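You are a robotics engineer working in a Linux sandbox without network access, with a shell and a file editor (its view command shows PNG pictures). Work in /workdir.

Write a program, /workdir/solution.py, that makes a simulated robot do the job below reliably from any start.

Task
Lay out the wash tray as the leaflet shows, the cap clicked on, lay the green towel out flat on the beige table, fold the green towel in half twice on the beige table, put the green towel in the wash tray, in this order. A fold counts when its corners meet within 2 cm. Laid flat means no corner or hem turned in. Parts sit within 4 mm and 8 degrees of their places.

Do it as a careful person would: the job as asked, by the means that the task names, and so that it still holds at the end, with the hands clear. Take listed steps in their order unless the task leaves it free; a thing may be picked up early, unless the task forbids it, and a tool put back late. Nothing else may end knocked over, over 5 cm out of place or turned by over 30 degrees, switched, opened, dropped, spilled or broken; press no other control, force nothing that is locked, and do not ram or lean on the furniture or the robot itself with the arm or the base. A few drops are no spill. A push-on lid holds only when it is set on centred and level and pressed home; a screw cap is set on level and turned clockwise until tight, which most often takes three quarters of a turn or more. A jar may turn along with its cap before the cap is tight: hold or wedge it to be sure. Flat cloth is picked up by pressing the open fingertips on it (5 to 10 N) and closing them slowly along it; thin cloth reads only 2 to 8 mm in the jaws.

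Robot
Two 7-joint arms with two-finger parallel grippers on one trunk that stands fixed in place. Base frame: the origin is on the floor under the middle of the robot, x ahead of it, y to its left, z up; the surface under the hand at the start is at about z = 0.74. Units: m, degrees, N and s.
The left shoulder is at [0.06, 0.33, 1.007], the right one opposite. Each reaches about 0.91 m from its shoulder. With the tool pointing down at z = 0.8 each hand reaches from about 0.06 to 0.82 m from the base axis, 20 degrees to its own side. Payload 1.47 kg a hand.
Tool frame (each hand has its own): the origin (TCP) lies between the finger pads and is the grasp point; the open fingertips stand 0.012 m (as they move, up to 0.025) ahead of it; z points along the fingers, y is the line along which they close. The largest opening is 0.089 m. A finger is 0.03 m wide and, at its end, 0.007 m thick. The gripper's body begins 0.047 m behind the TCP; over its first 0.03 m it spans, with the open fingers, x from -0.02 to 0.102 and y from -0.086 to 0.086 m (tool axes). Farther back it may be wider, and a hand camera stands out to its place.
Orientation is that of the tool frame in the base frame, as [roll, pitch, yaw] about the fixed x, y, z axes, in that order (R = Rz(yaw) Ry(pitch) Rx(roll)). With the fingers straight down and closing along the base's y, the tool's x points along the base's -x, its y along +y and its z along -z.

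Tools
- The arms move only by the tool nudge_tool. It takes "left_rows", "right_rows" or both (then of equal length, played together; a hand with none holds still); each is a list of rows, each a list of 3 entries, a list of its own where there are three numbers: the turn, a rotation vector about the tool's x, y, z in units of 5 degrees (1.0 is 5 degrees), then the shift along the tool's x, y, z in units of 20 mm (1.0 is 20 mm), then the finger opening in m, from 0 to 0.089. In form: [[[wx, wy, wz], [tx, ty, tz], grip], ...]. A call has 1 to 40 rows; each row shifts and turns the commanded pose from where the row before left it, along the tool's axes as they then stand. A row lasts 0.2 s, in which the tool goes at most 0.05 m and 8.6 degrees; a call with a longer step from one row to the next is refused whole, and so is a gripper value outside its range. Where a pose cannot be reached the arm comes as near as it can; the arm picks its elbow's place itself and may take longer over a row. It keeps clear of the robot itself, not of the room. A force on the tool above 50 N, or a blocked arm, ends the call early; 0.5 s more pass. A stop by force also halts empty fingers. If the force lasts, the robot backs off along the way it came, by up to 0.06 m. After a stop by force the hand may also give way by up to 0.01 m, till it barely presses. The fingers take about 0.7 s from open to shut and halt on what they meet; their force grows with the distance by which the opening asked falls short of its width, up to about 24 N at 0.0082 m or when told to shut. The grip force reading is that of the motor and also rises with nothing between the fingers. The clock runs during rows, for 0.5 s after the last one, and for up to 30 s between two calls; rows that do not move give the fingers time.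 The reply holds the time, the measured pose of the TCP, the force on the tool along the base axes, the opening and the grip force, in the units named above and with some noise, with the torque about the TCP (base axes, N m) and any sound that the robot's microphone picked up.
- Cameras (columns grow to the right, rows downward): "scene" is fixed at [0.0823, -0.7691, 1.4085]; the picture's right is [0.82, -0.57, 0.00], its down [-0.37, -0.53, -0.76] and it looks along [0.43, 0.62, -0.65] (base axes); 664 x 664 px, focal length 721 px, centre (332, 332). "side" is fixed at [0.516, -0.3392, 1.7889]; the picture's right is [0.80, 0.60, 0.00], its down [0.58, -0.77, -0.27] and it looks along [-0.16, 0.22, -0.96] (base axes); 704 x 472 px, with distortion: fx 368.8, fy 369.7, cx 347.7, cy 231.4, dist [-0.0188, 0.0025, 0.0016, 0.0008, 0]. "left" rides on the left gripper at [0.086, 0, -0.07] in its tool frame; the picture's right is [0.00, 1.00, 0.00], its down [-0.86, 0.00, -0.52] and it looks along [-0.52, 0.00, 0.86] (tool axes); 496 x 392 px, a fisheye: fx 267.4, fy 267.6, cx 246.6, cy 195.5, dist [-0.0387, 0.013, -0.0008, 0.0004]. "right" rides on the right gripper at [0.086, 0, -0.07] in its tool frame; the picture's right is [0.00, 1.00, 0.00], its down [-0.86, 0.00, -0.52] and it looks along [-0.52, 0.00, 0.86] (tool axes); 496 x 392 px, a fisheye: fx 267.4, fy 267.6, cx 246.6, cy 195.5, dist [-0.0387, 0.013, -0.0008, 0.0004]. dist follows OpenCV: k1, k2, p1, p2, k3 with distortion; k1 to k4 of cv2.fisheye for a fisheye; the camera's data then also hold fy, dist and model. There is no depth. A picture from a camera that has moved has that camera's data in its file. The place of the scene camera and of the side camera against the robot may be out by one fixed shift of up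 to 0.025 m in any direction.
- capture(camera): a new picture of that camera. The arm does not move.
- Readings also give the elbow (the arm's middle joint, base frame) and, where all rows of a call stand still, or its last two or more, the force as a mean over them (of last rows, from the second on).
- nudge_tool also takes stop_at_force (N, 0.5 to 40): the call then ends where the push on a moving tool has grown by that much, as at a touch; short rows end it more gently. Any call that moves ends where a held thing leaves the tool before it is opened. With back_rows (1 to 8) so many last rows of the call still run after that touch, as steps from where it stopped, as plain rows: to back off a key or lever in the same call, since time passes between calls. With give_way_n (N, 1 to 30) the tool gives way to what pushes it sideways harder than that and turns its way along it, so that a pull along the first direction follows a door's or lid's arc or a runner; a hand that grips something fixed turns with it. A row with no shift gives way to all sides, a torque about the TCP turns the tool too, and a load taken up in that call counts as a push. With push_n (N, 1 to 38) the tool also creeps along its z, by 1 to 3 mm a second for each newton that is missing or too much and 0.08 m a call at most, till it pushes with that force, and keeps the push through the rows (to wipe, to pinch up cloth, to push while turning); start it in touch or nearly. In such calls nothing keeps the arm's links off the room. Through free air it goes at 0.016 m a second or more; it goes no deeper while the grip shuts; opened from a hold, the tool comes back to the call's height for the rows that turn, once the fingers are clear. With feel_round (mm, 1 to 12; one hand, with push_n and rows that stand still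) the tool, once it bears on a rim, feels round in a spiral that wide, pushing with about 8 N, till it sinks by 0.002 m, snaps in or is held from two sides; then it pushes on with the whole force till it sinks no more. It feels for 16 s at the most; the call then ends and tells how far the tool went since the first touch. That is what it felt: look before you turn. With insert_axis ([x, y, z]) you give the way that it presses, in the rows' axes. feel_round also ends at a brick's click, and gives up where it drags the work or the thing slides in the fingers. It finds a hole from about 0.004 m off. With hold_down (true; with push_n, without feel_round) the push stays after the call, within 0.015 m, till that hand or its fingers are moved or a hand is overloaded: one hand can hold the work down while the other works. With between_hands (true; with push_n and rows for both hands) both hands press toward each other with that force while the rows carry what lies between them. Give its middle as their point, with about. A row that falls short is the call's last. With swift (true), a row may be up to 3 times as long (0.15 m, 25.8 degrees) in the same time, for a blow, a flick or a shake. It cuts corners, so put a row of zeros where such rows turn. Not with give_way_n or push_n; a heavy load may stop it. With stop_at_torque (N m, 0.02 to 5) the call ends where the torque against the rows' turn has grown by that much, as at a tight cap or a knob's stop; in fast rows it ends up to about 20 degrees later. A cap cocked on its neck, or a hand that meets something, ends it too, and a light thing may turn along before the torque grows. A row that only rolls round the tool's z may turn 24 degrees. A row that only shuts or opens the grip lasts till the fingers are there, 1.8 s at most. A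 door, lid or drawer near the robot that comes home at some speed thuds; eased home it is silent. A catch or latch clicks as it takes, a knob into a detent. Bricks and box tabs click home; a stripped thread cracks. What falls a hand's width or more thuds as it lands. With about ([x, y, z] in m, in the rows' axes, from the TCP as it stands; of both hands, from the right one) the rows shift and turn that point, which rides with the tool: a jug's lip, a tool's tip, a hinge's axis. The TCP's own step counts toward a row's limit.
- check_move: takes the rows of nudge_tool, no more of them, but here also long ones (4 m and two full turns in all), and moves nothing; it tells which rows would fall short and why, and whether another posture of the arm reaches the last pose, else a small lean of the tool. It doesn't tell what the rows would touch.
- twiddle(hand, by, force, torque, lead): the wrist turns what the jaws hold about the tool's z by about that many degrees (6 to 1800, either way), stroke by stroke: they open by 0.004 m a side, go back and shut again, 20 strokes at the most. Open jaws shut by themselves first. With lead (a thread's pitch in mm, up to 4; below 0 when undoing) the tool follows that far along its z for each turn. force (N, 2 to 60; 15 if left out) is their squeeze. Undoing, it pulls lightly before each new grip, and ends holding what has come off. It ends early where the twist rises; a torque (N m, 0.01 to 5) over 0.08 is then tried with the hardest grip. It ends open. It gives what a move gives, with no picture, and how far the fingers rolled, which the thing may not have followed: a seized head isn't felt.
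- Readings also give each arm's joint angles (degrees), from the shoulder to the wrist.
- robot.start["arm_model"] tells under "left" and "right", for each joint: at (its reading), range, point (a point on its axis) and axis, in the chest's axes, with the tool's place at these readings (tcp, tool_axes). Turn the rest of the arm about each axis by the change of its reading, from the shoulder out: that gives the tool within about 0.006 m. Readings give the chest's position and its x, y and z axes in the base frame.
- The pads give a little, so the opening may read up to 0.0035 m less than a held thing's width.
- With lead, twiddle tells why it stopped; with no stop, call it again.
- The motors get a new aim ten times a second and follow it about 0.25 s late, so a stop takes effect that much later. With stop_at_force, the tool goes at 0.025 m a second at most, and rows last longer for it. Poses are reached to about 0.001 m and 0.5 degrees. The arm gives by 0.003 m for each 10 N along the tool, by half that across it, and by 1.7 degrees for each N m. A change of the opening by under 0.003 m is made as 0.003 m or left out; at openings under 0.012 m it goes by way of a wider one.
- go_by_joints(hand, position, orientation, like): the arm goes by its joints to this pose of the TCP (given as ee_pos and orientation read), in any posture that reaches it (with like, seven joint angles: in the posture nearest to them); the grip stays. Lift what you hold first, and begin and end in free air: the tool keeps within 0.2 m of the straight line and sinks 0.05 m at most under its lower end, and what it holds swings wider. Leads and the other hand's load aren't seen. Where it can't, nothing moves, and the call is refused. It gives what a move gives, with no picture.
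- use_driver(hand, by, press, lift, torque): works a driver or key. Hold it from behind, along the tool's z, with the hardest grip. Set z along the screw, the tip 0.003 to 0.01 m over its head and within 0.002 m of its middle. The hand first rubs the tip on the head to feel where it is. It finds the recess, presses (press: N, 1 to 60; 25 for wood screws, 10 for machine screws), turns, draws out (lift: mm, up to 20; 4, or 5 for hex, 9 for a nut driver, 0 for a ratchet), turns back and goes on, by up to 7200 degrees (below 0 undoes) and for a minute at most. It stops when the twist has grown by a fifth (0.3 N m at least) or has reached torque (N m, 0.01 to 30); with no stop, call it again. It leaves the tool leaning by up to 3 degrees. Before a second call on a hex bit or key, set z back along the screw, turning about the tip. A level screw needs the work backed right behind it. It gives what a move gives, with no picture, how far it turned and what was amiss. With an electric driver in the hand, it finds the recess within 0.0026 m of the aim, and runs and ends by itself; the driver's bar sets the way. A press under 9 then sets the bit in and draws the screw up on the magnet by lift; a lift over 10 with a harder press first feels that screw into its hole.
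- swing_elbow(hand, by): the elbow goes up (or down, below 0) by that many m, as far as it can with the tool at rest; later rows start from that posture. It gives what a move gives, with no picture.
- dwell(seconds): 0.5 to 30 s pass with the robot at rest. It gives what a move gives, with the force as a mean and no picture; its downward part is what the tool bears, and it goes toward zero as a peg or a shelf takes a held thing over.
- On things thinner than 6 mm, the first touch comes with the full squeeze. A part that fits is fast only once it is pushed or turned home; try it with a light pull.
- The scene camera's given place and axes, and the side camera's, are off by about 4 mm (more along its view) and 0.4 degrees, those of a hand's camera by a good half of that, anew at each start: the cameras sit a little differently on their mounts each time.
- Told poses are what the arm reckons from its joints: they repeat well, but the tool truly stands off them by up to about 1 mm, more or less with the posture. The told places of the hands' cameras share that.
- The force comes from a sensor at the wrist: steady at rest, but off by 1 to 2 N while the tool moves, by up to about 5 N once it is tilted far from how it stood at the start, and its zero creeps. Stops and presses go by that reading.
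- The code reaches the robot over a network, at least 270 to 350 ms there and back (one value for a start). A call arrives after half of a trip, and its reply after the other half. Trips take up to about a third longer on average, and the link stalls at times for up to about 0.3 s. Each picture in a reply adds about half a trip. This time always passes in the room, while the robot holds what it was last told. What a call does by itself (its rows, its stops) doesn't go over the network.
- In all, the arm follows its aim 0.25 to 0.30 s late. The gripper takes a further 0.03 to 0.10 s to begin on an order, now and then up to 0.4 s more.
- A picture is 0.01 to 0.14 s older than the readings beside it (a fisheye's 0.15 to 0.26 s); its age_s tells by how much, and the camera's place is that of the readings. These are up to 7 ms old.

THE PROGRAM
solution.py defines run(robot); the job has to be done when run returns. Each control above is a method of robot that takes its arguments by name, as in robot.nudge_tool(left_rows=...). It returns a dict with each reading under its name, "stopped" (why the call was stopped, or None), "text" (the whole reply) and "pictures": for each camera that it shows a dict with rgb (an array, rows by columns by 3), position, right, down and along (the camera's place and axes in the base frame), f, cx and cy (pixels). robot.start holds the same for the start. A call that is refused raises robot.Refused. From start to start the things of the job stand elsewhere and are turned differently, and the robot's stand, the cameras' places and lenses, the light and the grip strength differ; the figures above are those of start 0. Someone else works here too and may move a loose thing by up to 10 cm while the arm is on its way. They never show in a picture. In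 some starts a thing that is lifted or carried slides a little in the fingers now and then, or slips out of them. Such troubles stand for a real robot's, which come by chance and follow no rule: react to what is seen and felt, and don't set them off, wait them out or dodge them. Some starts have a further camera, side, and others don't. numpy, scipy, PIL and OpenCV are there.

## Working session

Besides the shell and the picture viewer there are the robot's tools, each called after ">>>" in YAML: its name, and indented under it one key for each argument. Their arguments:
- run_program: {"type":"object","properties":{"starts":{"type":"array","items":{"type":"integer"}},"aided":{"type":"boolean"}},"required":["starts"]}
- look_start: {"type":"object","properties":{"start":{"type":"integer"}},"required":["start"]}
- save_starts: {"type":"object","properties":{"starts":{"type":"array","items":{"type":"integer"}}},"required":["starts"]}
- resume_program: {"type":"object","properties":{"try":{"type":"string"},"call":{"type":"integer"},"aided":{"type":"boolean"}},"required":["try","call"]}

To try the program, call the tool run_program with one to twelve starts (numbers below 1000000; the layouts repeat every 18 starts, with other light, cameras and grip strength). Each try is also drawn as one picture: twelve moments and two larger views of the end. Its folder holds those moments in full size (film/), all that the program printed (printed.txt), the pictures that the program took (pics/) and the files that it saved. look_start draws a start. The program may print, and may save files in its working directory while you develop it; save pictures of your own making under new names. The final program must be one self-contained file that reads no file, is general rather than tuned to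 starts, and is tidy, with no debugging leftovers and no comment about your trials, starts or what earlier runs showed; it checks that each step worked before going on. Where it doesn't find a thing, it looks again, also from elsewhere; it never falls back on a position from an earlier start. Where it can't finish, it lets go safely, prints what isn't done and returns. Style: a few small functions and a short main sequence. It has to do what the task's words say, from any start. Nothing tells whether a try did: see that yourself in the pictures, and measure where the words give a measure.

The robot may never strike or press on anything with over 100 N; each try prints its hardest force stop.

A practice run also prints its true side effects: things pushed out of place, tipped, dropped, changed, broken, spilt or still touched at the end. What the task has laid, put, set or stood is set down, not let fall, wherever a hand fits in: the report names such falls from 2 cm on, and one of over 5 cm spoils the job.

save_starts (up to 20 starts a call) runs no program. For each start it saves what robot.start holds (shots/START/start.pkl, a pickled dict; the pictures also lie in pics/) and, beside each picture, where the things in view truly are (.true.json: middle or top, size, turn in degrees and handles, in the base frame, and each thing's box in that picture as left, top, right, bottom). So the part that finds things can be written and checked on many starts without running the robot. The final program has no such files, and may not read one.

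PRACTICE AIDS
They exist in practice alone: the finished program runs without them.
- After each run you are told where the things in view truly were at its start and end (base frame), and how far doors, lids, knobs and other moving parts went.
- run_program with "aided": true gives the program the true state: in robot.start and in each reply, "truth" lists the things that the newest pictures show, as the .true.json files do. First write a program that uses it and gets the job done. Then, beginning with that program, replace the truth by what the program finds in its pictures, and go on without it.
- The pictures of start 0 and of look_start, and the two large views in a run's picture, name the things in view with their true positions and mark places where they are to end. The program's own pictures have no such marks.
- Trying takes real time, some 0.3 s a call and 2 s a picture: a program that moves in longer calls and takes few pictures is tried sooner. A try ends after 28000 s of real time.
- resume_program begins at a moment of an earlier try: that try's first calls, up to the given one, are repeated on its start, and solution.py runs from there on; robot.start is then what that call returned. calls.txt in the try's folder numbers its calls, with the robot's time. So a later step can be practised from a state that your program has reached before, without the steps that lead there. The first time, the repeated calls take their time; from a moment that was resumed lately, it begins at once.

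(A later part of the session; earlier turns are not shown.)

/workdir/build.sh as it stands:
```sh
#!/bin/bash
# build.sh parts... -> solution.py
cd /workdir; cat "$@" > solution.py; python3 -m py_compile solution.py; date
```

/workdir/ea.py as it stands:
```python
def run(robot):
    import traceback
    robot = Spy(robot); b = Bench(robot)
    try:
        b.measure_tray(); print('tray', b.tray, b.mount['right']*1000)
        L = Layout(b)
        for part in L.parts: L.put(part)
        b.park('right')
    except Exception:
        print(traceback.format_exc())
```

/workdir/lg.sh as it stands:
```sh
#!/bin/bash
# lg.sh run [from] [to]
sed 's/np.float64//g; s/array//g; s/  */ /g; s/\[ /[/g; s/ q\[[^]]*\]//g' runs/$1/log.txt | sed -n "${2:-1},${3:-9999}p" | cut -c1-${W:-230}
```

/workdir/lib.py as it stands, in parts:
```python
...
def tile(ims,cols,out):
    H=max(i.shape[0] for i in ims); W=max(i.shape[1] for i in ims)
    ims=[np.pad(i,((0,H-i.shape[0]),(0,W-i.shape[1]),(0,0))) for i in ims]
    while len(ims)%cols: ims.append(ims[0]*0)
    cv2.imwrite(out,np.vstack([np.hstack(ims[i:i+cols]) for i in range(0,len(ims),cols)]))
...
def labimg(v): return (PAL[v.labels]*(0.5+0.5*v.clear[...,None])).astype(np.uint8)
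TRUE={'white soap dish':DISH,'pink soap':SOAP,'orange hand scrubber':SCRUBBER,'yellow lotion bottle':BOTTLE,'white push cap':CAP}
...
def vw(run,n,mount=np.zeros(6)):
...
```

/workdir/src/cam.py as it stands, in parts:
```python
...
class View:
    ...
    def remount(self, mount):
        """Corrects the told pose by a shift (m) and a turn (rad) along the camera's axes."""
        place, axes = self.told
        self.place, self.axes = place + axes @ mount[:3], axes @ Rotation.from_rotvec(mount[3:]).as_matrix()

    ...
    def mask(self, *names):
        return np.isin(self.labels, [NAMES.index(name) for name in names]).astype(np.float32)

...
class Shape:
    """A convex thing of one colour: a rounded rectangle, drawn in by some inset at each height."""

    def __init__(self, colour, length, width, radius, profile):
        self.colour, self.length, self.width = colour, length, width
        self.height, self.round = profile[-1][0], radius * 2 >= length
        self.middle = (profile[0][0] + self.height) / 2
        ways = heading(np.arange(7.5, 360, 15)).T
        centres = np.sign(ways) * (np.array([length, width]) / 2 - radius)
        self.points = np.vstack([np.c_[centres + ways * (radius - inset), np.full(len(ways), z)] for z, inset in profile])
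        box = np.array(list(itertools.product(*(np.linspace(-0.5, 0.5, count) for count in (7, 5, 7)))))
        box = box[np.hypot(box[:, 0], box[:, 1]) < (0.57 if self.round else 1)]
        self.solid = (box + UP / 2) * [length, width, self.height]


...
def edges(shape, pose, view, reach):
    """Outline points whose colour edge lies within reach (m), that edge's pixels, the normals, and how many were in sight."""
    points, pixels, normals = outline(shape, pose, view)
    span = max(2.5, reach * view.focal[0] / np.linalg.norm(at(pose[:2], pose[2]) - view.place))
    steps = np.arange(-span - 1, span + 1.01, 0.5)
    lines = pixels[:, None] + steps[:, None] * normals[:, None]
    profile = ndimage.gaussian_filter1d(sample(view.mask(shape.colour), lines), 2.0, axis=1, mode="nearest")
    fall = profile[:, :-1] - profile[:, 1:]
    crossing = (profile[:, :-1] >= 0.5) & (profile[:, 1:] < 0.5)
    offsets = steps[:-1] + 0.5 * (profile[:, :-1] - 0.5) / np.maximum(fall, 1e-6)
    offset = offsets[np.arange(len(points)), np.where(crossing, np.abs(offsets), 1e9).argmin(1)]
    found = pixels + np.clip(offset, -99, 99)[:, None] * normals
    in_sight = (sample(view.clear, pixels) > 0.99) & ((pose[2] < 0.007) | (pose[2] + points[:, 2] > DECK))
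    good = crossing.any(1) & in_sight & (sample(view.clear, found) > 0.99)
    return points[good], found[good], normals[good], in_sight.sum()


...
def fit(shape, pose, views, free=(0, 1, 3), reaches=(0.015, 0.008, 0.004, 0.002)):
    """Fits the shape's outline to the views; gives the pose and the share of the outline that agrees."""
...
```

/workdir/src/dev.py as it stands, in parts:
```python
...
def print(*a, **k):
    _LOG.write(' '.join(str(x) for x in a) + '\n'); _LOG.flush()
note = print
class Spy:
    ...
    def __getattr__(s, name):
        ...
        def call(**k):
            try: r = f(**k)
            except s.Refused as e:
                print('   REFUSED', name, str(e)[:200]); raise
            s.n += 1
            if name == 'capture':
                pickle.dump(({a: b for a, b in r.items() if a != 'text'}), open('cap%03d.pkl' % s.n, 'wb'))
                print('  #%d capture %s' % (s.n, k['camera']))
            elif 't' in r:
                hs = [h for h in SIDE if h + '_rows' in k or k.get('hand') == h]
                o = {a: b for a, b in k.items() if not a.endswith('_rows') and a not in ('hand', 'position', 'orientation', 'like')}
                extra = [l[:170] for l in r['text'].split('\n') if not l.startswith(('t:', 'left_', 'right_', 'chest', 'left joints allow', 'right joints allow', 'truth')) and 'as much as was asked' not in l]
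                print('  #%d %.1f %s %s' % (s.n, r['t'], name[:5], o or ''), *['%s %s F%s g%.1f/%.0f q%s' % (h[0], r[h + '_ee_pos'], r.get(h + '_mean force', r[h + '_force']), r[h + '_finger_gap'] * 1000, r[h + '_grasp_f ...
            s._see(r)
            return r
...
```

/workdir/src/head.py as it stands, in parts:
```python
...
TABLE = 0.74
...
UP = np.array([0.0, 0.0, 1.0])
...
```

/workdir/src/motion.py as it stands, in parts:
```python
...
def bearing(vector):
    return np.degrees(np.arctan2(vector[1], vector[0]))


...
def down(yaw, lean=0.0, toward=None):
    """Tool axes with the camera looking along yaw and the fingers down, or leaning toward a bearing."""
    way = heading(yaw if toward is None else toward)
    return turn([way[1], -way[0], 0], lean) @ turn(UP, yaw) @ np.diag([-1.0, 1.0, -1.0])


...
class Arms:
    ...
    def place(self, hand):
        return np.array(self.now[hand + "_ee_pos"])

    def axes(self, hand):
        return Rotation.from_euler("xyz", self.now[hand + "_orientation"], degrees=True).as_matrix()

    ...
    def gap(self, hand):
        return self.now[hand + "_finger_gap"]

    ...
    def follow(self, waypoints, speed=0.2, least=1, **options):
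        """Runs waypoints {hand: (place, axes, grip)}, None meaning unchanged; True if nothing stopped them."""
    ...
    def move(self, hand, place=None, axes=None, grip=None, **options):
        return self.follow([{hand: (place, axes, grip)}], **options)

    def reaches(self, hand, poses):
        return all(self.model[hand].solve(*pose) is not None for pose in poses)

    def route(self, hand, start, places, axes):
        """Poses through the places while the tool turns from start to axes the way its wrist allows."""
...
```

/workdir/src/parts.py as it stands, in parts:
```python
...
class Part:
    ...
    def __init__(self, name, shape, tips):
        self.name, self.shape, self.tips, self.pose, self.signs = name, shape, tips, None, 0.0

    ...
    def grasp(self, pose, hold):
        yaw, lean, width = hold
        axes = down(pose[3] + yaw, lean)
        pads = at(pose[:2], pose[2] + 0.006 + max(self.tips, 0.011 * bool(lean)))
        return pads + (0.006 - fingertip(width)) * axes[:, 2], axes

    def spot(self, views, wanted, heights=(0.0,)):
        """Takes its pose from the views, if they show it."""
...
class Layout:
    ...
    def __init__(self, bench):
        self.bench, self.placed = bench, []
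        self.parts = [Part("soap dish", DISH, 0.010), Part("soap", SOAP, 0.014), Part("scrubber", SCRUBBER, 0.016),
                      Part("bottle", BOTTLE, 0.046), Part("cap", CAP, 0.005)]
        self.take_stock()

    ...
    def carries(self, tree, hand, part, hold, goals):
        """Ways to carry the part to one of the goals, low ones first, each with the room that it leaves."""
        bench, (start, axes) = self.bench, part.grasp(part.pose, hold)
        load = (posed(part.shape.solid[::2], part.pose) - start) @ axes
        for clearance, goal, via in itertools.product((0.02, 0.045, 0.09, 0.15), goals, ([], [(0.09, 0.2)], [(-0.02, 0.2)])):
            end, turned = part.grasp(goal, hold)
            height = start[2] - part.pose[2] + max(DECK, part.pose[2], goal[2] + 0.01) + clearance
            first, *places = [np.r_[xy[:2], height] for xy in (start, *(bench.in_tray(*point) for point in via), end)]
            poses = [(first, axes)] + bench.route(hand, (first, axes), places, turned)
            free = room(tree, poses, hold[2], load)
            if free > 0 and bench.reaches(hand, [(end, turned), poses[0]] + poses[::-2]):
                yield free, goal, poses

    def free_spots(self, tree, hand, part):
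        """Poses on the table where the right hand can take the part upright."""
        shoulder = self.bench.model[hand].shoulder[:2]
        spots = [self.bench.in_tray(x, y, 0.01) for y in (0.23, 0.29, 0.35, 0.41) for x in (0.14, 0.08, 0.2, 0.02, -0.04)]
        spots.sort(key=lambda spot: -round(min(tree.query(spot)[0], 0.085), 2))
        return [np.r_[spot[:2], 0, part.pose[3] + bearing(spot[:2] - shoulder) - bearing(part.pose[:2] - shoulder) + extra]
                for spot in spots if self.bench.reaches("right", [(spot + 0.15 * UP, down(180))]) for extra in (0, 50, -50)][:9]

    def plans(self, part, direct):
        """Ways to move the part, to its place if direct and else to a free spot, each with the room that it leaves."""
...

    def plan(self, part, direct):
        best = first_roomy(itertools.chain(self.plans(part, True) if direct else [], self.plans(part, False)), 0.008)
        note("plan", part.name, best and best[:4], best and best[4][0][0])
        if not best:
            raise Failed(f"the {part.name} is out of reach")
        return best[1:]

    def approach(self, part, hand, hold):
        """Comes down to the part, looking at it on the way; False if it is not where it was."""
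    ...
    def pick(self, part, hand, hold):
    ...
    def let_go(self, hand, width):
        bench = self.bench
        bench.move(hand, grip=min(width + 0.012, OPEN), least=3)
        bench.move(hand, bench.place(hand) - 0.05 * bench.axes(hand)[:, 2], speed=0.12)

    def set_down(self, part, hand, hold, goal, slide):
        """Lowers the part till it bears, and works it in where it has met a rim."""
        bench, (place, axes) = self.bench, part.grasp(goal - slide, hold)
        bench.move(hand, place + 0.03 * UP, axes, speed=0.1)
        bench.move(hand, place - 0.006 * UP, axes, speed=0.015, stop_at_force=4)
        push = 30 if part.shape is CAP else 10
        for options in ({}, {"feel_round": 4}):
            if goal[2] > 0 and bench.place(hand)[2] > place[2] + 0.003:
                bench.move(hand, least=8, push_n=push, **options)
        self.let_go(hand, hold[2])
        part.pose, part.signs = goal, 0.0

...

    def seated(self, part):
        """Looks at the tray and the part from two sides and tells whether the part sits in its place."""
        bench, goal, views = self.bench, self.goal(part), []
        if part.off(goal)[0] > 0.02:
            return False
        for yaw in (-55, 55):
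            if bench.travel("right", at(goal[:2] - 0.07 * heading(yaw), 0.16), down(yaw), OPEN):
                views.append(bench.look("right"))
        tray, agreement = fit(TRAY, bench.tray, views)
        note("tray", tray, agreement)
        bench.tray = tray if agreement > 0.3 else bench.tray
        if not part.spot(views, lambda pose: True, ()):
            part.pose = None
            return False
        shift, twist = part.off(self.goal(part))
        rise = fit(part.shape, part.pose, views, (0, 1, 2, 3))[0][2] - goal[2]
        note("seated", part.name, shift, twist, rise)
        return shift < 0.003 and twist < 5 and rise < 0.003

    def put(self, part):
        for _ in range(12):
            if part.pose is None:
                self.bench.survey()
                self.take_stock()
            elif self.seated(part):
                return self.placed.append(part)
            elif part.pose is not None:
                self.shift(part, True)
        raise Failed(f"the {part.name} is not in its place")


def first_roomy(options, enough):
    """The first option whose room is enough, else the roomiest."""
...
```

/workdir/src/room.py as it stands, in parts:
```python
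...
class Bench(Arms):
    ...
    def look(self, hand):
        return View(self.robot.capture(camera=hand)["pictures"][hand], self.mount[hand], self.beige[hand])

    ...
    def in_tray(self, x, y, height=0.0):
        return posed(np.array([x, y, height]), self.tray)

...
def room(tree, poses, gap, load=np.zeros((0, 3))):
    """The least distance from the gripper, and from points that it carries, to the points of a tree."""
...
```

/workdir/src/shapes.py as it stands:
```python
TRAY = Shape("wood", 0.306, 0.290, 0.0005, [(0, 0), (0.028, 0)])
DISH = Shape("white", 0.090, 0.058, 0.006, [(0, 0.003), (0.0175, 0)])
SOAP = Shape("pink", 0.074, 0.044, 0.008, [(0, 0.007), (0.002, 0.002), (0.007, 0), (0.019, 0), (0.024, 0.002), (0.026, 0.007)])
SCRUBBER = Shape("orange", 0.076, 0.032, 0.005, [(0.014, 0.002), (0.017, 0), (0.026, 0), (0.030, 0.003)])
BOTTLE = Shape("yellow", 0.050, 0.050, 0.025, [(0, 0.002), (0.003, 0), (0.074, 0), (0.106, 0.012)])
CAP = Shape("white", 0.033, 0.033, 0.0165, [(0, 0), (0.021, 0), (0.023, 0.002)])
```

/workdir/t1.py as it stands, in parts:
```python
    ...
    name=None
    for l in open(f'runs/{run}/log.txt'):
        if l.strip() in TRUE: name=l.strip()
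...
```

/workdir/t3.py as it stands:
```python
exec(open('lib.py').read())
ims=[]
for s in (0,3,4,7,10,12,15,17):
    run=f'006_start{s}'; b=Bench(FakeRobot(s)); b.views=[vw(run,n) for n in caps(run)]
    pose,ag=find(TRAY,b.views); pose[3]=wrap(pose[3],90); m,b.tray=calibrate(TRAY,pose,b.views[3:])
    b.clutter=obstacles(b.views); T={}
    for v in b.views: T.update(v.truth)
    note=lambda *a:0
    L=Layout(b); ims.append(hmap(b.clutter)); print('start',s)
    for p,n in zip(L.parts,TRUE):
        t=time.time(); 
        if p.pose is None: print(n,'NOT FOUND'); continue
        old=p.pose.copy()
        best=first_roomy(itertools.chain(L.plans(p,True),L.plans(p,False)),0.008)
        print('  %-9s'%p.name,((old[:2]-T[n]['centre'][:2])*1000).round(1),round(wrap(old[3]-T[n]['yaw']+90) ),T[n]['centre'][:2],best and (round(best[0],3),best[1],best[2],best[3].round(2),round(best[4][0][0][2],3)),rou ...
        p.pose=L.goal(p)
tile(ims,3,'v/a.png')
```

```bash
cd /workdir; W=260 ./lg.sh 008_start2 | sed -n '/plan cap/,$p' | grep -v 'capture\|go_by' | head -48; for s in 1 4 5 6 7; do echo == $s;  W=260 ./lg.sh 008_start$s | grep -B3 -A3 "push_n': 30" | grep -v 'capture\|go_by' | head -10; done
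```

```text
plan cap ((0.011244907357241457), 'right', (0, 0, 0.033), ([0.5033, -0.4795, 0.094 , 178. ])) [0.6283 -0.159 0.9185]
 #164 330.4 nudge r [0.4615, -0.5371, 1.0107] F[0.1, 0.0, 0.5] g88.7/0 
 #166 335.8 nudge r [0.6279, -0.1572, 0.8803] F[-0.2, 0.1, 0.4] g88.7/0 
spot cap [0.6274 -0.1597 0. 161.3601] 0.82
 #168 338.0 nudge r [0.6279, -0.1606, 0.8194] F[-0.2, 0.4, 0.7] g88.7/0 
 TRUE white push cap [0.651, -0.097, 0.751] -113.0 0
 TRUE white push cap [0.656, -0.083, 0.751] -113.0 0
spot cap [0.653 -0.0869 0. 161.3601] 0.92
plan cap ((0.01745420205370323), 'right', (20, 0, 0.033), ([0.5033, -0.4795, 0.094 , 178. ])) [0.653 -0.0869 0.9185]
 #170 340.7 nudge r [0.6263, -0.1609, 1.0085] F[0.1, -0.1, -0.3] g88.7/0 
 #172 345.4 nudge r [0.6532, -0.0863, 0.8802] F[-0.1, 0.5, 0.3] g88.7/0 
spot cap [0.6565 -0.0828 0. 161.3601] 0.84
 #174 347.5 nudge r [0.6565, -0.0825, 0.8189] F[-0.2, 0.1, 0.8] g88.7/0 
spot cap [0.6559 -0.083 0. 161.3601] 0.79
 #176 349.5 nudge r [0.6566, -0.084, 0.7994] F[-0.1, 0.3, 0.7] g52.8/0 
 #177 352.4 nudge {'stop_at_force': 5} r [0.6552, -0.0821, 0.7692] F[-0.2, 0.3, 0.7] g52.8/0 
 #178 354.1 nudge r [0.6553, -0.0821, 0.7694] F[-0.15, 0.21, 0.68] g36.8/0 
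 #179 356.0 nudge r [0.6553, -0.0821, 0.7694] F[-0.17, 0.19, 0.72] g32.8/21 
 TRUE white push cap [0.656, -0.082, 0.752] -113.0 0
inhand [0.6553 -0.0821 -0.0001 -198.7 ] [0. 0. 0. 0.] 0.0
 #181 363.4 nudge r [0.5031, -0.48, 0.9173] F[-0.3, 0.2, 0.2] g32.8/22 
 TRUE white push cap [0.504, -0.48, 0.899] -96.0 0
 TRUE white push cap [0.504, -0.479, 0.899] -96.0 0
inhand [0.5031 -0.48 0.1478 -182. ] [-0.024 -0.006 -0.0331 0. ] 0.69
slide [-0.024 -0.006 -0.0331 0. ]
 #183 365.3 nudge r [0.5278, -0.4737, 0.9266] F[-0.1, 0.0, 0.4] g32.8/22 
 TRUE white push cap [0.528, -0.474, 0.909] -96.0 0
 #184 368.8 nudge {'stop_at_force': 4} r [0.5275, -0.4738, 0.8904] F[-0.2, 0.4, 0.3] g32.8/21 
 TRUE white push cap [0.528, -0.474, 0.872] -95.0 0
 #185 370.5 nudge r [0.5275, -0.4739, 0.8905] F[-0.18, 0.47, 0.21] g44.7/0 heard: thud
 TRUE white push cap [0.583, -0.465, 0.751] -50.0 180
 #186 372.1 nudge r [0.5275, -0.4739, 0.9402] F[-0.1, 0.4, 0.8] g44.7/0 
 #187 373.3 nudge r [0.5277, -0.4738, 1.0102] F[0.2, 0.3, 0.4] g44.7/0 
 #189 378.0 nudge r [0.4624, -0.4217, 0.8994] F[0.0, 0.2, -0.6] g88.4/0 
 #191 380.1 nudge r [0.4627, -0.4215, 1.0099] F[-0.2, 0.4, 0.5] g88.4/0 
 #193 387.3 nudge r [0.4629, -0.5372, 0.9005] F[-0.1, 0.2, 1.0] g88.4/0 
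tray [0.3972 -0.3893 0. 0.1444] 0.8604651162790697
spot cap NOT FOUND [(([0.5033, -0.4795, 0.094 , 178. ]), 0.0)]
 #195 389.4 nudge r [0.4628, -0.5365, 1.0084] F[0.0, 0.1, -0.1] g88.4/0 
 #198 399.4 nudge l [0.4302, 0.0512, 1.0899] F[0.6, 0.3, -0.1] g88.7/0 
spot cap [0.5816 -0.4631 0.006 35.5562] 0.6
plan cap ((0.009227751127705755), 'right', (120, 15, 0.033), ([0.5365, -0.0989, 0. , 25.7415])) [0.586 -0.465 0.8229]
 #211 444.1 nudge r [0.6118, -0.477, 0.8866] F[-0.5, 0.4, 0.0] g88.4/0 
spot cap [0.5868 -0.4672 0.006 35.5562] 0.59
 #213 446.2 nudge r [0.6028, -0.474, 0.8296] F[-0.4, 0.5, -0.1] g88.4/0 
spot cap [0.5877 -0.4676 0.006 35.5562] 0.56
 #215 448.2 nudge r [0.5989, -0.4729, 0.81] F[-0.2, 1.0, 0.6] g53.6/0 
 #216 450.3 nudge {'stop_at_force': 5} r [0.5921, -0.4695, 0.7806] F[-0.6, 0.7, 0.2] g53.6/0 
== 1
 TRUE white push cap [0.51, -0.431, 0.877] 69.0 180
 #317 639.2 nudge {'stop_at_force': 4} r [0.5073, -0.4305, 0.8829] F[-0.3, -0.5, 0.8] g32.5/27 STOP
 TRUE white push cap [0.511, -0.43, 0.866] 69.0 180
 #318 641.6 nudge {'push_n': 30} r [0.5125, -0.4317, 0.8745] F[-2.94, 0.34, 20.88] g31.6/26 
 TRUE yellow lotion bottle [0.508, -0.43, 0.801] -88.0 1
 TRUE white push cap [0.515, -0.431, 0.865] 75.0 178
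 #319 658.7 nudge {'push_n': 30, 'feel_round': 4} r [0.5116, -0.4324, 0.875] F[-0.21, -0.44, 8.46] g31.6/25 the right tool went since the first touch: [-0.0008, -0.0008, 0.0005]
 TRUE yellow lotion bottle [0.507, -0.431, 0.801] -88.0 1
 TRUE white push cap [0.514, -0.432, 0.865] 75.0 177
 #320 660.7 nudge r [0.5115, -0.4322, 0.875] F[-0.25, -0.52, 0.46] g44.9/0 
== 4
 #206 391.1 nudge {'stop_at_force': 4} r [0.5845, -0.533, 0.8639] F[-0.1, 0.8, 1.1] g32.0/23 STOP
 TRUE yellow lotion bottle [0.604, -0.532, 0.801] -88.0 1
 TRUE white push cap [0.584, -0.533, 0.853] -59.0 55
 #207 393.6 nudge {'push_n': 30} r [0.5889, -0.5336, 0.8591] F[-6.71, 4.15, 21.86] g31.6/24 
 TRUE white soap dish [0.604, -0.356, 0.769] 91.0 0
 TRUE yellow lotion bottle [0.607, -0.532, 0.802] -90.0 2
 TRUE white push cap [0.587, -0.533, 0.851] -63.0 59
 TRUE wash tray [0.499, -0.441, 0.754] -90.0 0
 #208 410.7 nudge {'push_n': 30, 'feel_round': 4} r [0.5926, -0.5369, 0.8606] F[-1.86, 2.17, 8.6] g31.6/24 the right tool went since the first touch: [0.0035, -0.0034, 0.0021]
 TRUE pink soap [0.607, -0.356, 0.777] -89.0 0
== 5
 TRUE orange hand scrubber [0.605, -0.247, 0.773] -90.0 0
 TRUE yellow lotion bottle [0.605, -0.329, 0.801] -87.0 0
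 TRUE white push cap [0.564, -0.334, 0.826] -76.0 139
 #238 511.4 nudge {'push_n': 30} r [0.565, -0.3337, 0.8081] F[-1.18, 0.15, 4.71] g31.6/26 
 TRUE white soap dish [0.603, -0.153, 0.769] 91.0 0
 TRUE pink soap [0.602, -0.154, 0.777] -89.0 0
 TRUE orange hand scrubber [0.608, -0.247, 0.773] -89.0 0
== 6
 TRUE white push cap [0.501, -0.435, 0.878] 79.0 180
 #253 531.0 nudge {'stop_at_force': 4} r [0.5017, -0.4386, 0.8901] F[-0.6, -0.5, 0.6] g32.8/23 STOP
 TRUE white push cap [0.502, -0.435, 0.866] 80.0 180
 #254 533.5 nudge {'push_n': 30} r [0.5049, -0.4395, 0.8692] F[-2.6, -0.76, 15.55] g31.7/20 
 TRUE yellow lotion bottle [0.503, -0.431, 0.801] -95.0 0
 TRUE white push cap [0.505, -0.437, 0.865] 72.0 179
 #255 535.8 nudge r [0.5056, -0.4398, 0.8688] F[-0.68, -0.59, 0.53] g44.6/0 
== 7
 TRUE white push cap [0.607, -0.327, 0.872] 177.0 90
 #282 595.5 nudge {'stop_at_force': 4} r [0.6091, -0.3282, 0.8897] F[-0.4, 0.3, 1.1] g38.7/27 STOP
 TRUE white push cap [0.609, -0.327, 0.87] 177.0 90
 #283 598.0 nudge {'push_n': 30} r [0.6124, -0.3283, 0.8751] F[-1.77, 0.33, 18.0] g38.5/25 
 TRUE yellow lotion bottle [0.605, -0.329, 0.801] -86.0 0
 TRUE white push cap [0.611, -0.326, 0.869] 169.0 91
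 #284 615.8 nudge {'push_n': 30, 'feel_round': 4} r [0.6115, -0.3333, 0.8634] F[-0.47, 0.38, 9.25] g24.9/11 STOP the right tool went since the first touch: [-0.0008, -0.0049, -0.0106] stopped in row 8 (right hand): the held thing left the tool; the commanded p
 TRUE white soap dish [0.603, -0.153, 0.769] -89.0 0
 TRUE pink soap [0.603, -0.152, 0.777] 91.0 0
 TRUE orange hand scrubber [0.606, -0.245, 0.773] -91.0 0
```

```bash
cd /workdir && for s in 1 4 5 6 7; do echo == $s;  W=160 ./lg.sh 008_start$s | sed -n '/plan cap/,$p' | grep "inhand\|slide\|thud" | head -7; done; for s in 1 2 4 5 6 7; do echo == $s;  W=160 ./lg.sh 008_start$s | sed -n '1,/plan cap/p' | grep "seated\|slide\|plan\|NOT\|feel\|left the" | sed 's/^plan \([a-z ]*\).*/plan \1/; s/\(\.[0-9][0-9][0-9][0-9]\)[0-9]*/\1/g' | cut -c1-70 | tr '\n' ';'; echo; done
cat > t4.py <<'E'
exec(open('lib.py').read())
import re
ims=[]
for s in (2,1,4,6):
    run=f'008_start{s}'; log=open(f'runs/{run}/log.txt').read(); log=log[log.index('plan cap'):]
    ns=[int(x) for x in re.findall(r'#(\d+) capture \w+\n(?:     TRUE.*\n)*inhand',log)][:2]
    for n in ns:
        v=vw(run,n); ims+=[v.rgb[::-1,::-1,::-1][20:260,130:370],labimg(v)[::-1,::-1][20:260,130:370]]
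tile([cv2.resize(i,None,fx=1.3,fy=1.3) for i in ims],4,'v/a.png')
E
python3 t4.py
```

```text
== 1
inhand [0.7138 0.1578 0.0001 33.2 ] [0.0048 0.0054 -0.0092 0. ] 0.64
inhand [0.537 -0.1095 0.0491 5.5005] [0.0065 0.0032 -0.0098 0. ] 0.78
slide [-0.0003 0.0007 -0.0006 0. ]
inhand [0.5388 -0.1109 0.0002 5.3995] [0.0051 0.0003 -0.0036 0. ] 0.6
inhand [0.5083 -0.4316 0.1479 -179.7005] [-0.0355 0.0002 -0.0497 0. ] 0.65
slide [-0.0304 0.0001 -0.0461 0. ]
inhand [0.6093 -0.5019 0.0056 -251.8 ] [-0.0002 0.0043 -0.0074 0. ] 0.81
== 4
inhand [0.7089 -0.0789 0.0004 166.1995] [-0.0471 0.0048 -0.0682 0. ] 0.56
inhand [0.6059 -0.5297 0.148 178.6995] [-0.0218 -0.001 -0.033 0. ] 0.6
slide [0.0252 0.0046 0.0352 0. ]
== 5
inhand [0.6595 0.3007 0. 4.8 ] [0.0043 0.0003 -0.0031 0. ] 0.67
inhand [0.6341 -0.0078 0.0479 -23.2002] [0.0036 -0.0017 -0.0029 0. ] 0.69
slide [-0.0003 0.0001 0.0002 0. ]
inhand [0.6361 -0.0093 0.0001 -23. ] [0.0032 -0.0014 -0.0019 0. ] 0.53
inhand [0.6042 -0.3288 0.1494 -177.1007] [-0.0273 -0.0004 -0.0401 0. ] 0.72
slide [-0.0239 -0.0003 -0.0382 0. ]
inhand [0.6908 -0.3166 0.0059 140.2997] [-0.0332 0.0247 -0.0347 0. ] 0.44
== 6
inhand [0.754 0.1486 0.0001 178.0978] [-0.0126 -0.0008 -0.0182 0. ] 0.81
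inhand [0.541 -0.1083 0.0462 150.0262] [-0.0052 -0.0004 -0.009 0. ] 0.82
slide [0.0063 -0.0057 0.0092 0. ]
inhand [0.5324 -0.1039 0. 149.9 ] [-0.0012 0.0004 -0.0012 0. ] 0.47
inhand [0.5033 -0.4288 0.149 177.2993] [-0.0225 0.0005 -0.0339 0. ] 0.71
slide [-0.0213 0.0008 -0.0327 0. ]
inhand [0.6563 -0.4081 0.0064 -353.0005] [0. 0. 0. 0.] 0.0
== 7
inhand [0.7557 0.3595 0.0006 71.3997] [0.0059 0.0102 -0.0104 0. ] 0.42
inhand [0.6338 -0.0082 0.0492 37.9 ] [0.0049 0.0001 -0.0044 0. ] 0.76
slide [-0.0057 -0.0051 0.006 0. ]
inhand [0.6434 -0.0001 0. 37.5 ] [-0.0007 -0.0001 0.0008 0. ] 0.71
inhand [0.605 -0.3281 0.1498 -174.7002] [-0.0127 -0.0059 -0.0194 0. ] 0.59
slide [-0.0134 -0.0056 -0.0202 0. ]
inhand [0.6853 -0.1975 0.006 30.1003] [-0.0254 0.0115 -0.0326 0. ] 0.48
== 1
plan soap dish ;slide [-0.0001 0.001 -0.0004 0.0461];seated soap dish 0.0005 0.0239 0.0009;plan soap ; #61 109.7 nudge r [0.4679, -0.1345, 0.8313] F[0.2, -0.3, 0.1] g32.0/0;plan soap ;slide [-0. -0.001 -0.0044 -0.5129];seated soap 0.0011 0.1068 0.0008;plan scrubber ; #114 219.6 nudge r [0.5434, 0.0039, 0.8532] F[-0.2, -0.1, -0.4] g20.1;plan scrubber ;slide [0.0013 0.0002 0.0015 -0.4827];seated scrubber 0.0020 1.0908 0.0011;plan bottle ;slide [-0.0011 -0.0003 0.0033 0. ];plan bottle ;slide [0.0019 -0.001 -0.0012 0. ];seated bottle 0.0011 40.6878 0.0016;plan bottle ;slide [-0.0007 0.0012 -0.0012 0. ];seated bottle 0.0004 0.9407 0.0005;plan cap ;
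== 2
plan soap dish ;slide [0.0001 -0.001 0.0007 -0.0181];seated soap dish 0.0006 0.0761 -0.0001;plan soap ;slide [0.0004 -0.0007 -0.0004 0.3046];seated soap 0.0002 0.3141 0.0001;plan scrubber ;slide [-0.0007 -0.001 -0.0004 0.3588];plan scrubber ;slide [0.0018 0.0001 0.001 -0.5241];seated scrubber 0.0020 0.1852 0.0005;plan bottle ;slide [0.0005 -0.001 0.0033 0. ];plan bottle ;slide [0.0023 0. 0.0004 0. ];seated bottle 0.0010 2.0790 -0.0004;plan cap ;
== 4
plan soap dish ;slide [0.0005 -0.0008 0.0009 0.2447];seated soap dish 0.0002 0.3972 0.0005;plan soap ;slide [0.0006 0.0001 -0.0005 -0.2326];plan soap ;slide [0.0003 0.0004 -0.0001 -0.0757];seated soap 0.0022 0.0377 0.0004;plan scrubber ;slide [0.0011 0.0003 0.0015 -0.5941];seated scrubber 0.0017 0.6982 0.0008;plan bottle ;plan bottle ;slide [-0. 0. -0. 0.];plan bottle ;slide [0.003 -0.0005 0.0014 0. ];seated bottle 0.0011 42.9955 0.0005;plan bottle ;slide [0.0001 0.0006 -0.0037 0. ];seated bottle 0.0006 1.3116 0.0008;plan cap ;
== 5
plan soap dish ;slide [-0. -0.0032 0.0008 0.3387];seated soap dish 0.0018 0.3194 -0.0007;plan soap ;slide [0.0019 0.0003 0.0011 0.4199];plan soap ;slide [-0.0001 0.0001 0.0005 -0.2838];seated soap 0.0006 0.1058 0.0003;plan scrubber ;slide [0.0002 0.0007 -0.0002 -0.7807];seated scrubber 0.0024 0.9431 0.0012;plan bottle ;slide [-0.0003 0.0002 -0.0005 0. ];plan bottle ;slide [0.0017 0.0001 -0.0022 0. ];seated bottle 0.0008 2.4502 0.0001;plan cap ;
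== 6
plan soap dish ;slide [0.0003 -0.0004 -0.0004 0.0555];seated soap dish 0.0010 0.4321 0.0004;plan soap ;slide [-0.0005 -0.0002 -0.0006 0.2879];plan soap ;slide [-0. 0.0001 0.0007 -0.1945];seated soap 0.0009 0.0904 0.0003;plan scrubber ;slide [0.0015 0.0009 0.0014 -0.0678];plan scrubber ;slide [0.0012 0.0003 0.0011 -0.2077];seated scrubber 0.0021 0.1522 0.0011;plan bottle ;slide [0.0035 -0.0004 0.0047 0. ]; #154 334.0 nudge {'push_n': 10, 'feel_round': 4} r [0.5001, -0.429, 0;seated bottle 0.0021 2.3165 0.0006;plan cap ;
== 7
plan soap dish ;slide [0.0004 0.001 -0.0011 -0.0143];seated soap dish 0.0011 0.4199 0.0008;plan soap ;slide [0.0005 -0.0001 -0. -0.0802];plan soap ;slide [0.0008 -0.0003 0.0001 -0.1301];seated soap 0.0011 0.2071 0.0008;plan scrubber ;plan scrubber ;slide [0.0003 -0.0002 -0.0006 -0.969 ];plan scrubber ;slide [0.0011 -0.0001 0.0007 -0.4558];seated scrubber 0.0020 1.0908 0.0010;plan bottle ;slide [-0.0001 -0.0005 0.0005 0. ];plan bottle ;slide [0.0021 -0.0003 0.0015 0. ];seated bottle 0.0001 4.2694 0.0004;plan cap ;
```

View /workdir/v/a.png

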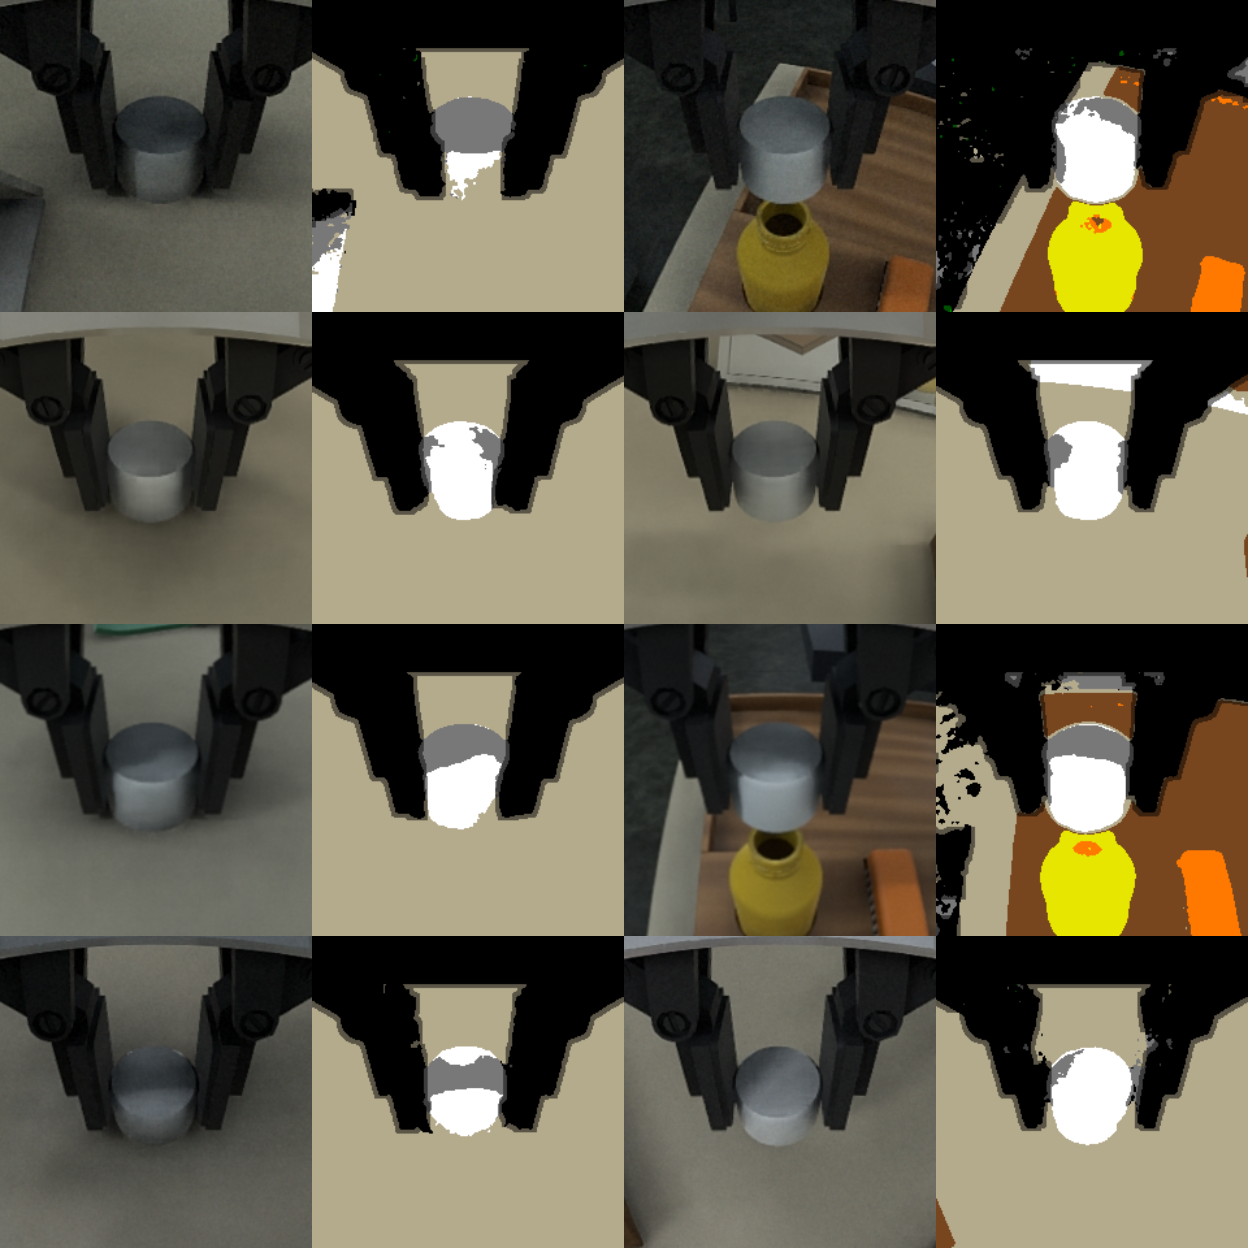

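```bash
cd /workdir && python3 - <<'E'
s=open('src/cam.py').read()
s=s.replace("view.mask(shape.colour)","view.mask(*shape.colours)").replace("self.colour, self.length, self.width = colour, length, width","self.colours, self.length, self.width = colours.split(), length, width").replace("def __init__(self, colour, length","def __init__(self, colours, length")
open('src/cam.py','w').write(s)
s=open('src/shapes.py').read()
s=s.replace('DISH = Shape("white"','DISH = Shape("white grey"').replace('CAP = Shape("white"','CAP = Shape("white grey"')
open('src/shapes.py','w').write(s)
s=open('src/parts.py').read()
a=s.index('    def set_down'); b=s.index('    def seated')
s=s[:a]+'''    def sag(self, part, hand, hold):
        """How far the camera shows the part to hang below its intended seat in the fingers."""
        bench = self.bench
        yaw = bearing([bench.axes(hand)[1, 1], -bench.axes(hand)[0, 1]]) - hold[0]
        meant = np.r_[bench.place(hand) - part.grasp(np.array([0, 0, 0, yaw]), hold)[0], yaw]
        seen, agreement = fit(part.shape, meant, [bench.look(hand)], [2], (0.008, 0.004, 0.002))
        note("inhand", meant, seen - meant, round(agreement, 2))
        return meant[2] - seen[2] if agreement > 0.2 else np.nan

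    def set_down(self, part, hand, hold, goal, slide):
        """Lowers the part till it bears and works it in where it has met a rim; True if it is down."""
        bench, (place, axes) = self.bench, part.grasp(goal + [0, 0, slide, 0], hold)
        bench.move(hand, place + 0.028 * UP, axes, speed=0.1)
        bench.move(hand, place - 0.008 * UP, axes, speed=0.015, stop_at_force=4)
        push = 28 if part.shape is CAP else 10
        for options in ({}, {"feel_round": 4}):
            if goal[2] > 0 and bench.place(hand)[2] > place[2] + (0.003 if options or part.shape is not CAP else -0.003):
                bench.move(hand, least=10, push_n=push, **options)
        note("down", bench.place(hand) - place)
        return goal[2] == 0 or abs(bench.place(hand)[2] - place[2]) < 0.005

    def shift(self, part):
        """Moves the part once: to its place if that can be done, else to a free spot."""
        bench = self.bench
        hand, hold, goal, poses = self.plan(part)
        if not self.approach(part, hand, hold) or not self.pick(part, hand, hold):
            return
        sag = self.sag(part, hand, hold) if goal[2] > 0 else np.nan
        while True:
            bench.follow([{hand: (*pose, None)} for pose in poses], speed=0.15)
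            part.pose, part.signs = goal, 0.1 * np.roll(part.signs, round(goal[3] - part.pose[3]))
            if abs(bench.gap(hand) - hold[2]) > 0.006:
                part.pose = None
                break
            slide = np.nan_to_num(self.sag(part, hand, hold) - sag) if goal[2] > 0 else 0.0
            if self.set_down(part, hand, hold, goal, np.clip(slide, 0, 0.012)):
                break
            tree = self.tree(part)
            way = first_roomy(self.carries(tree, hand, part, hold, self.free_spots(tree, hand, part)), 0.012)
            if not way:
                break
            _, goal, poses = way
        self.let_go(hand, hold[2])

'''+s[b:]
s=s.replace("self.shift(part, True)","self.shift(part)").replace("def plan(self, part, direct):","def plan(self, part):").replace("self.plans(part, True) if direct else [], ","self.plans(part, True), ")
s=s.replace("name, shape, tips, None, 0.0","name, shape, tips, None, np.zeros(360)")
open('src/parts.py','w').write(s)
s=open('src/dev.py').read()
s=s.replace("print('  #%d capture %s' % (s.n, k['camera']))","print('  #%d capture %s real %.0f took %.1f' % (s.n, k['camera'], time.time() - _T0, time.time() - t0))").replace("            try: r = f(**k)","            t0 = time.time()\n            try: r = f(**k)").replace("note = print","note = print; _T0 = time.time()")
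s=s.replace("print('  #%d %.1f %s %s' % (s.n, r['t'], name[:5], o or '')","print('  #%d %.1f (%.1f) %s %s' % (s.n, r['t'], time.time() - t0, name[:5], o or '')")
open('src/dev.py','w').write(s)
E
python3 t3.py | sed 's/np.float64//g; s/array//g' | grep 'dish\|cap' | cut -c1-60; cat > t4.py <<'E'
exec(open('lib.py').read())
import re
for s in (2,1,4,6):
    run=f'008_start{s}'; log=open(f'runs/{run}/log.txt').read()
    m=np.array([float(x) for x in re.search(r'tray \[.*?\] \[(.*?)\]',log).group(1).split()])/1000
    for n,pose in re.findall(r'#(\d+) capture \w+\n(?:     TRUE.*\n)*inhand \[(.*?)\]',log)[:20]:
        v=vw(run,int(n)); pose=np.array([float(x) for x in pose.split()])
        if v.hand!='right': continue
        v.remount(m)
        for name,sh in TRUE.items():
            t=v.truth.get(name)
            if t and np.linalg.norm(np.array(t['centre'][:2])-pose[:2])<.01 and abs(t['centre'][2]-TABLE-sh.height/2-pose[2])<.015:
                q,a=fit(sh,pose,[v],[2],(.008,.004,.002)); print(s,n,name[-8:],'true %.1f est %.1f ag %.2f'%((t['centre'][2]-TABLE-sh.height/2-pose[2])*1000,(q-pose)[2]*1000,a),end=' | ')
    print()
E
python3 t4.py
```

```text
  soap dish [ 0.5 -0.6] -91 [0.528, -0.166] ((0.02), 'right'
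  cap       [ 1.  -0.5] -167 [0.737, -0.072] ((0.015), 'righ
  soap dish [ 0.9 -0.1] -90 [0.62, -0.194] ((0.008), 'right'
  cap       [0.4 0.4] -170 [0.547, -0.138] ((0.035), 'right'
  soap dish [0.9 0.2] 90 [0.57, -0.219] ((0.02), 'right', (0
  cap       [ 0.9 -0.1] -116 [0.711, -0.078] ((0.035), 'righ
  soap dish [0.5 0.3] -90 [0.632, 0.001] ((0.02), 'right', (
  cap       [2.6 3.2] 178 [0.755, 0.363] ((0.036), 'left', (
  soap dish [1.2 0.3] 90 [0.714, -0.108] ((0.016), 'right', 
  cap       [-1.4 -0.2] -82 [0.628, 0.138] ((0.016), 'right'
  soap dish [-0.  -0.6] -90 [0.538, 0.004] ((0.008), 'right'
  cap       [0. 0.] 108 [0.758, 0.261] ((0.046), 'left', (0,
  soap dish [-0.7  0.5] 91 [0.586, -0.116] ((0.02), 'right',
  cap       [-1.1 -0.2] -119 [0.44, 0.228] ((0.013), 'right'
  soap dish [ 0.7 -1. ] 90 [0.477, -0.015] ((0.02), 'right',
  cap       [1.4 0.6] 38 [0.56, 0.208] ((0.056), 'left', (0,
2 35 oap dish true -0.4 est 0.5 ag 0.83 | 2 37 oap dish true 0.3 est 0.7 ag 0.78 | 2 61 ink soap true 0.5 est 0.1 ag 0.61 | 2 63 ink soap true -0.2 est -0.7 ag 0.75 | 2 105 scrubber true 0.8 est 0.2 ag 0.57 | 2 107 scrubber true 1.0 est -0.3 ag 0.59 | 2 149 n bottle true -0.6 est -2.0 ag 0.57 | 2 151 n bottle true -1.1 est -3.4 ag 0.45 | 2 180 push cap true 0.6 est -0.1 ag 0.42 | 2 182 push cap true -0.3 est 0.6 ag 0.64 | 2 219 push cap true -5.6 est -1.9 ag 0.42 | 2 221 push cap true -6.4 est -1.7 ag 0.41 | 2 238 push cap true -0.2 est 0.3 ag 0.47 | 2 240 push cap true 0.2 est -0.8 ag 0.33 | 
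1 35 oap dish true 0.8 est 3.2 ag 0.88 | 1 37 oap dish true 1.1 est 3.6 ag 0.79 | 1 60 ink soap true -0.5 est -0.6 ag 0.78 | 1 88 ink soap true -0.8 est -0.4 ag 0.78 | 1 90 ink soap true -6.8 est -5.6 ag 0.75 | 1 113 scrubber true -0.5 est -1.1 ag 0.71 | 1 141 scrubber true 0.2 est -0.7 ag 0.62 | 1 143 scrubber true 0.2 est -0.5 ag 0.57 | 1 186 n bottle true -0.2 est -2.0 ag 0.50 | 1 188 n bottle true -0.9 est -5.4 ag 0.40 | 1 212 n bottle true 0.0 est -0.3 ag 0.33 | 1 214 n bottle true 0.1 est -3.5 ag 0.34 | 1 257 push cap true 0.3 est 0.3 ag 0.49 | 1 259 push cap true 0.6 est -0.2 ag 0.67 | 1 296 push cap true -6.1 est -1.2 ag 0.48 | 1 298 push cap true -5.1 est -1.8 ag 0.46 | 
4 36 oap dish true -0.3 est 0.4 ag 0.65 | 4 38 oap dish true -0.3 est 1.0 ag 0.76 | 4 62 ink soap true 0.5 est 1.7 ag 0.76 | 4 64 ink soap true 0.7 est 2.1 ag 0.51 | 4 79 ink soap true -0.7 est -0.8 ag 0.78 | 4 81 ink soap true -0.2 est -0.8 ag 0.79 | 4 104 scrubber true 0.2 est -1.9 ag 0.35 | 4 106 scrubber true -0.4 est -2.0 ag 0.55 | 4 151 n bottle true 0.0 est 1.6 ag 0.36 | 4 153 n bottle true -0.7 est -5.0 ag 0.43 | 4 176 n bottle true -0.1 est -0.4 ag 0.33 | 4 178 n bottle true 0.1 est -6.1 ag 0.41 | 4 202 push cap true 0.1 est -1.7 ag 0.64 | 4 204 push cap true -0.5 est -1.4 ag 0.78 | 
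6 35 oap dish true -0.5 est 1.9 ag 0.58 | 6 37 oap dish true -1.0 est 1.4 ag 0.76 | 6 79 ink soap true -1.0 est -0.8 ag 0.73 | 6 81 ink soap true -0.4 est -0.2 ag 0.77 | 6 123 scrubber true -0.2 est 0.0 ag 0.65 | 6 125 scrubber true -0.7 est -0.9 ag 0.68 | 6 148 n bottle true -0.6 est -2.5 ag 0.46 | 6 150 n bottle true -0.1 est -5.3 ag 0.43 | 6 194 push cap true 0.5 est -0.4 ag 0.67 | 6 196 push cap true -0.5 est -1.5 ag 0.71 | 6 249 push cap true -6.9 est 0.0 ag 0.00 | 6 251 push cap true -6.3 est -1.4 ag 0.41 | 
```

```bash
cd /workdir && python3 - <<'E'
s=open('src/parts.py').read()
a=s.index('        for clearance, goal, via in'); b=s.index('    def free_spots')
s=s[:a]+'''        for height, goal, via in itertools.product((0.015, 0.05, 0.08, 0.12, 0.18), goals, ([], [(0.09, 0.2)], [(-0.02, 0.2)])):
            end, turned = part.grasp(goal, hold)
            first, last = (place + UP * max(height - foot, 0.036 * (foot > 0)) for place, foot in ((start, part.pose[2]), (end, goal[2])))
            between = [bench.in_tray(*point, start[2] - TABLE - part.pose[2] + max(height, 0.05)) for point in via]
            poses = [(first, axes)] + bench.route(hand, (first, axes), between + [last], turned)
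            free = room(tree, poses, hold[2], load)
            if free > 0 and bench.reaches(hand, [(end, turned), poses[0]] + poses[::-2]):
                yield free, goal, poses

'''+s[b:]
a=s.index('        bench, (place, axes) = self.bench, part.grasp(goal + '); b=s.index('    def shift')
s=s[:a]+'''        bench, (place, axes) = self.bench, part.grasp(goal, hold)
        if goal[2] > 0:
            bench.move(hand, place + (0.028 + slide) * UP, axes, speed=0.1)
        bench.move(hand, place - 0.008 * UP, axes, speed=0.015 if goal[2] > 0 else 0.025, stop_at_force=4)
        push = 28 if part.shape is CAP else 10
        for options in ({}, {"feel_round": 4}):
            if goal[2] > 0 and bench.place(hand)[2] > place[2] + slide + (0.003 if options or part.shape is not CAP else -0.003):
                bench.move(hand, least=10, push_n=push, **options)
        note("down", bench.place(hand) - place, slide)
        return goal[2] == 0 or -0.006 < bench.place(hand)[2] - place[2] < slide + 0.004

'''+s[b:]
open('src/parts.py','w').write(s)
E
python3 t3.py | sed 's/np.float64//g; s/array//g' | cut -c1-11,45-| head -30;  ./build.sh src/{head,motion,cam,shapes,room,parts,dev}.py ea.py
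```

```text
start 0
  soap dish((0.018), 'right', (180, 0, 0.058), ([ 0.5 , -0.3 ,  0.02, 89.96]), (0.786)) 0.0
  soap     .02), 'right', (180, -15, 0.044), ([ 0.48, -0.16,  0.  , 20.68]), (0.827)) 0.4
  scrubber .02), 'right', (0, 0, 0.032), ([  0.5 ,  -0.4 ,   0.02, 179.96]), (0.861)) 0.1
  bottle   (0.01), 'left', (160, 0, 0.05), ([   0.48,   -0.16,    0.  , -172.35]), (0.859)) 2.1
  cap       ((0.015), 'right', (320, -15, 0.033), ([  0.48,  -0.16,   0.  , 166.93]), (0.895)) 2.2
start 3
  soap dish(0.008), 'right', (180, -30, 0.058), ([ 0.42, -0.16,  0.  , 95.11]), (0.82)) 5.4
  soap     0.02), 'right', (0, 0, 0.044), ([ 0.5 , -0.3 ,  0.02, 89.97]), (0.827)) 0.1
  scrubber (0.016), 'right', (0, -15, 0.032), ([  0.6 ,  -0.04,   0.  , 163.61]), (0.795)) 1.0
  bottle   59), 'left', (20, -15, 0.05), ([ 0.6 , -0.04,  0.  , 75.49]), (0.823)) 0.3
  cap      (0.012), 'right', (0, 0, 0.033), ([  0.5 ,  -0.48,   0.09, 179.97]), (0.849)) 0.3
start 4
  soap dish021), 'right', (0, 0, 0.058), ([ 0.6 , -0.35,  0.02, 90.01]), (0.786)) 0.0
  soap     -0.012), 'right', (90, -54, 0.074), ([ 0.64, -0.21,  0.  , 77.13]), (0.847)) 0.7
  scrubber 019), 'right', (0, 0, 0.032), ([  0.6 ,  -0.45,   0.02, 180.01]), (0.861)) 0.2
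  bottle   0.014), 'left', (160, -15, 0.05), ([  0.58,  -0.21,   0.  , -73.92]), (0.823)) 0.6
  cap       ((0.012), 'right', (0, 0, 0.033), ([  0.6 ,  -0.53,   0.09, 180.01]), (0.849)) 0.3
start 7
  soap dish.022), 'right', (0, 0, 0.058), ([ 0.6 , -0.15,  0.02, 90.16]), (0.786)) 0.0
  soap     .045), 'left', (0, 0, 0.044), ([ 0.63, -0.01,  0.  , 65.92]), (0.792)) 0.1
  scrubber 019), 'left', (90, -15, 0.076), ([ 0.63, -0.01,  0.  , 53.56]), (0.787)) 0.1
  bottle   .065), 'left', (20, 0, 0.05), ([  0.63,  -0.01,   0.  , -30.05]), (0.824)) 0.2
  cap      .036), 'left', (0, 0, 0.033), ([ 0.63, -0.01,  0.  , 54.75]), (0.784)) 0.2
start 10
  soap dish.016), 'right', (180, 0, 0.058), ([ 0.55, -0.35,  0.02, 90.07]), (0.821)) 0.2
  soap     ((0.015), 'right', (0, 0, 0.044), ([ 0.55, -0.35,  0.02, 90.07]), (0.792)) 0.0
  scrubber (0.007), 'left', (0, -15, 0.032), ([ 0.52, -0.21,  0.  , 86.39]), (0.83)) 9.8
  bottle   .03), 'right', (0, 0, 0.05), ([  0.55,  -0.53,   0.01, 180.07]), (0.889)) 0.1
  cap      (0.016), 'right', (140, -15, 0.033), ([ 0.52, -0.21,  0.  , 64.18]), (0.79)) 14.4
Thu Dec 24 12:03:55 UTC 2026
```

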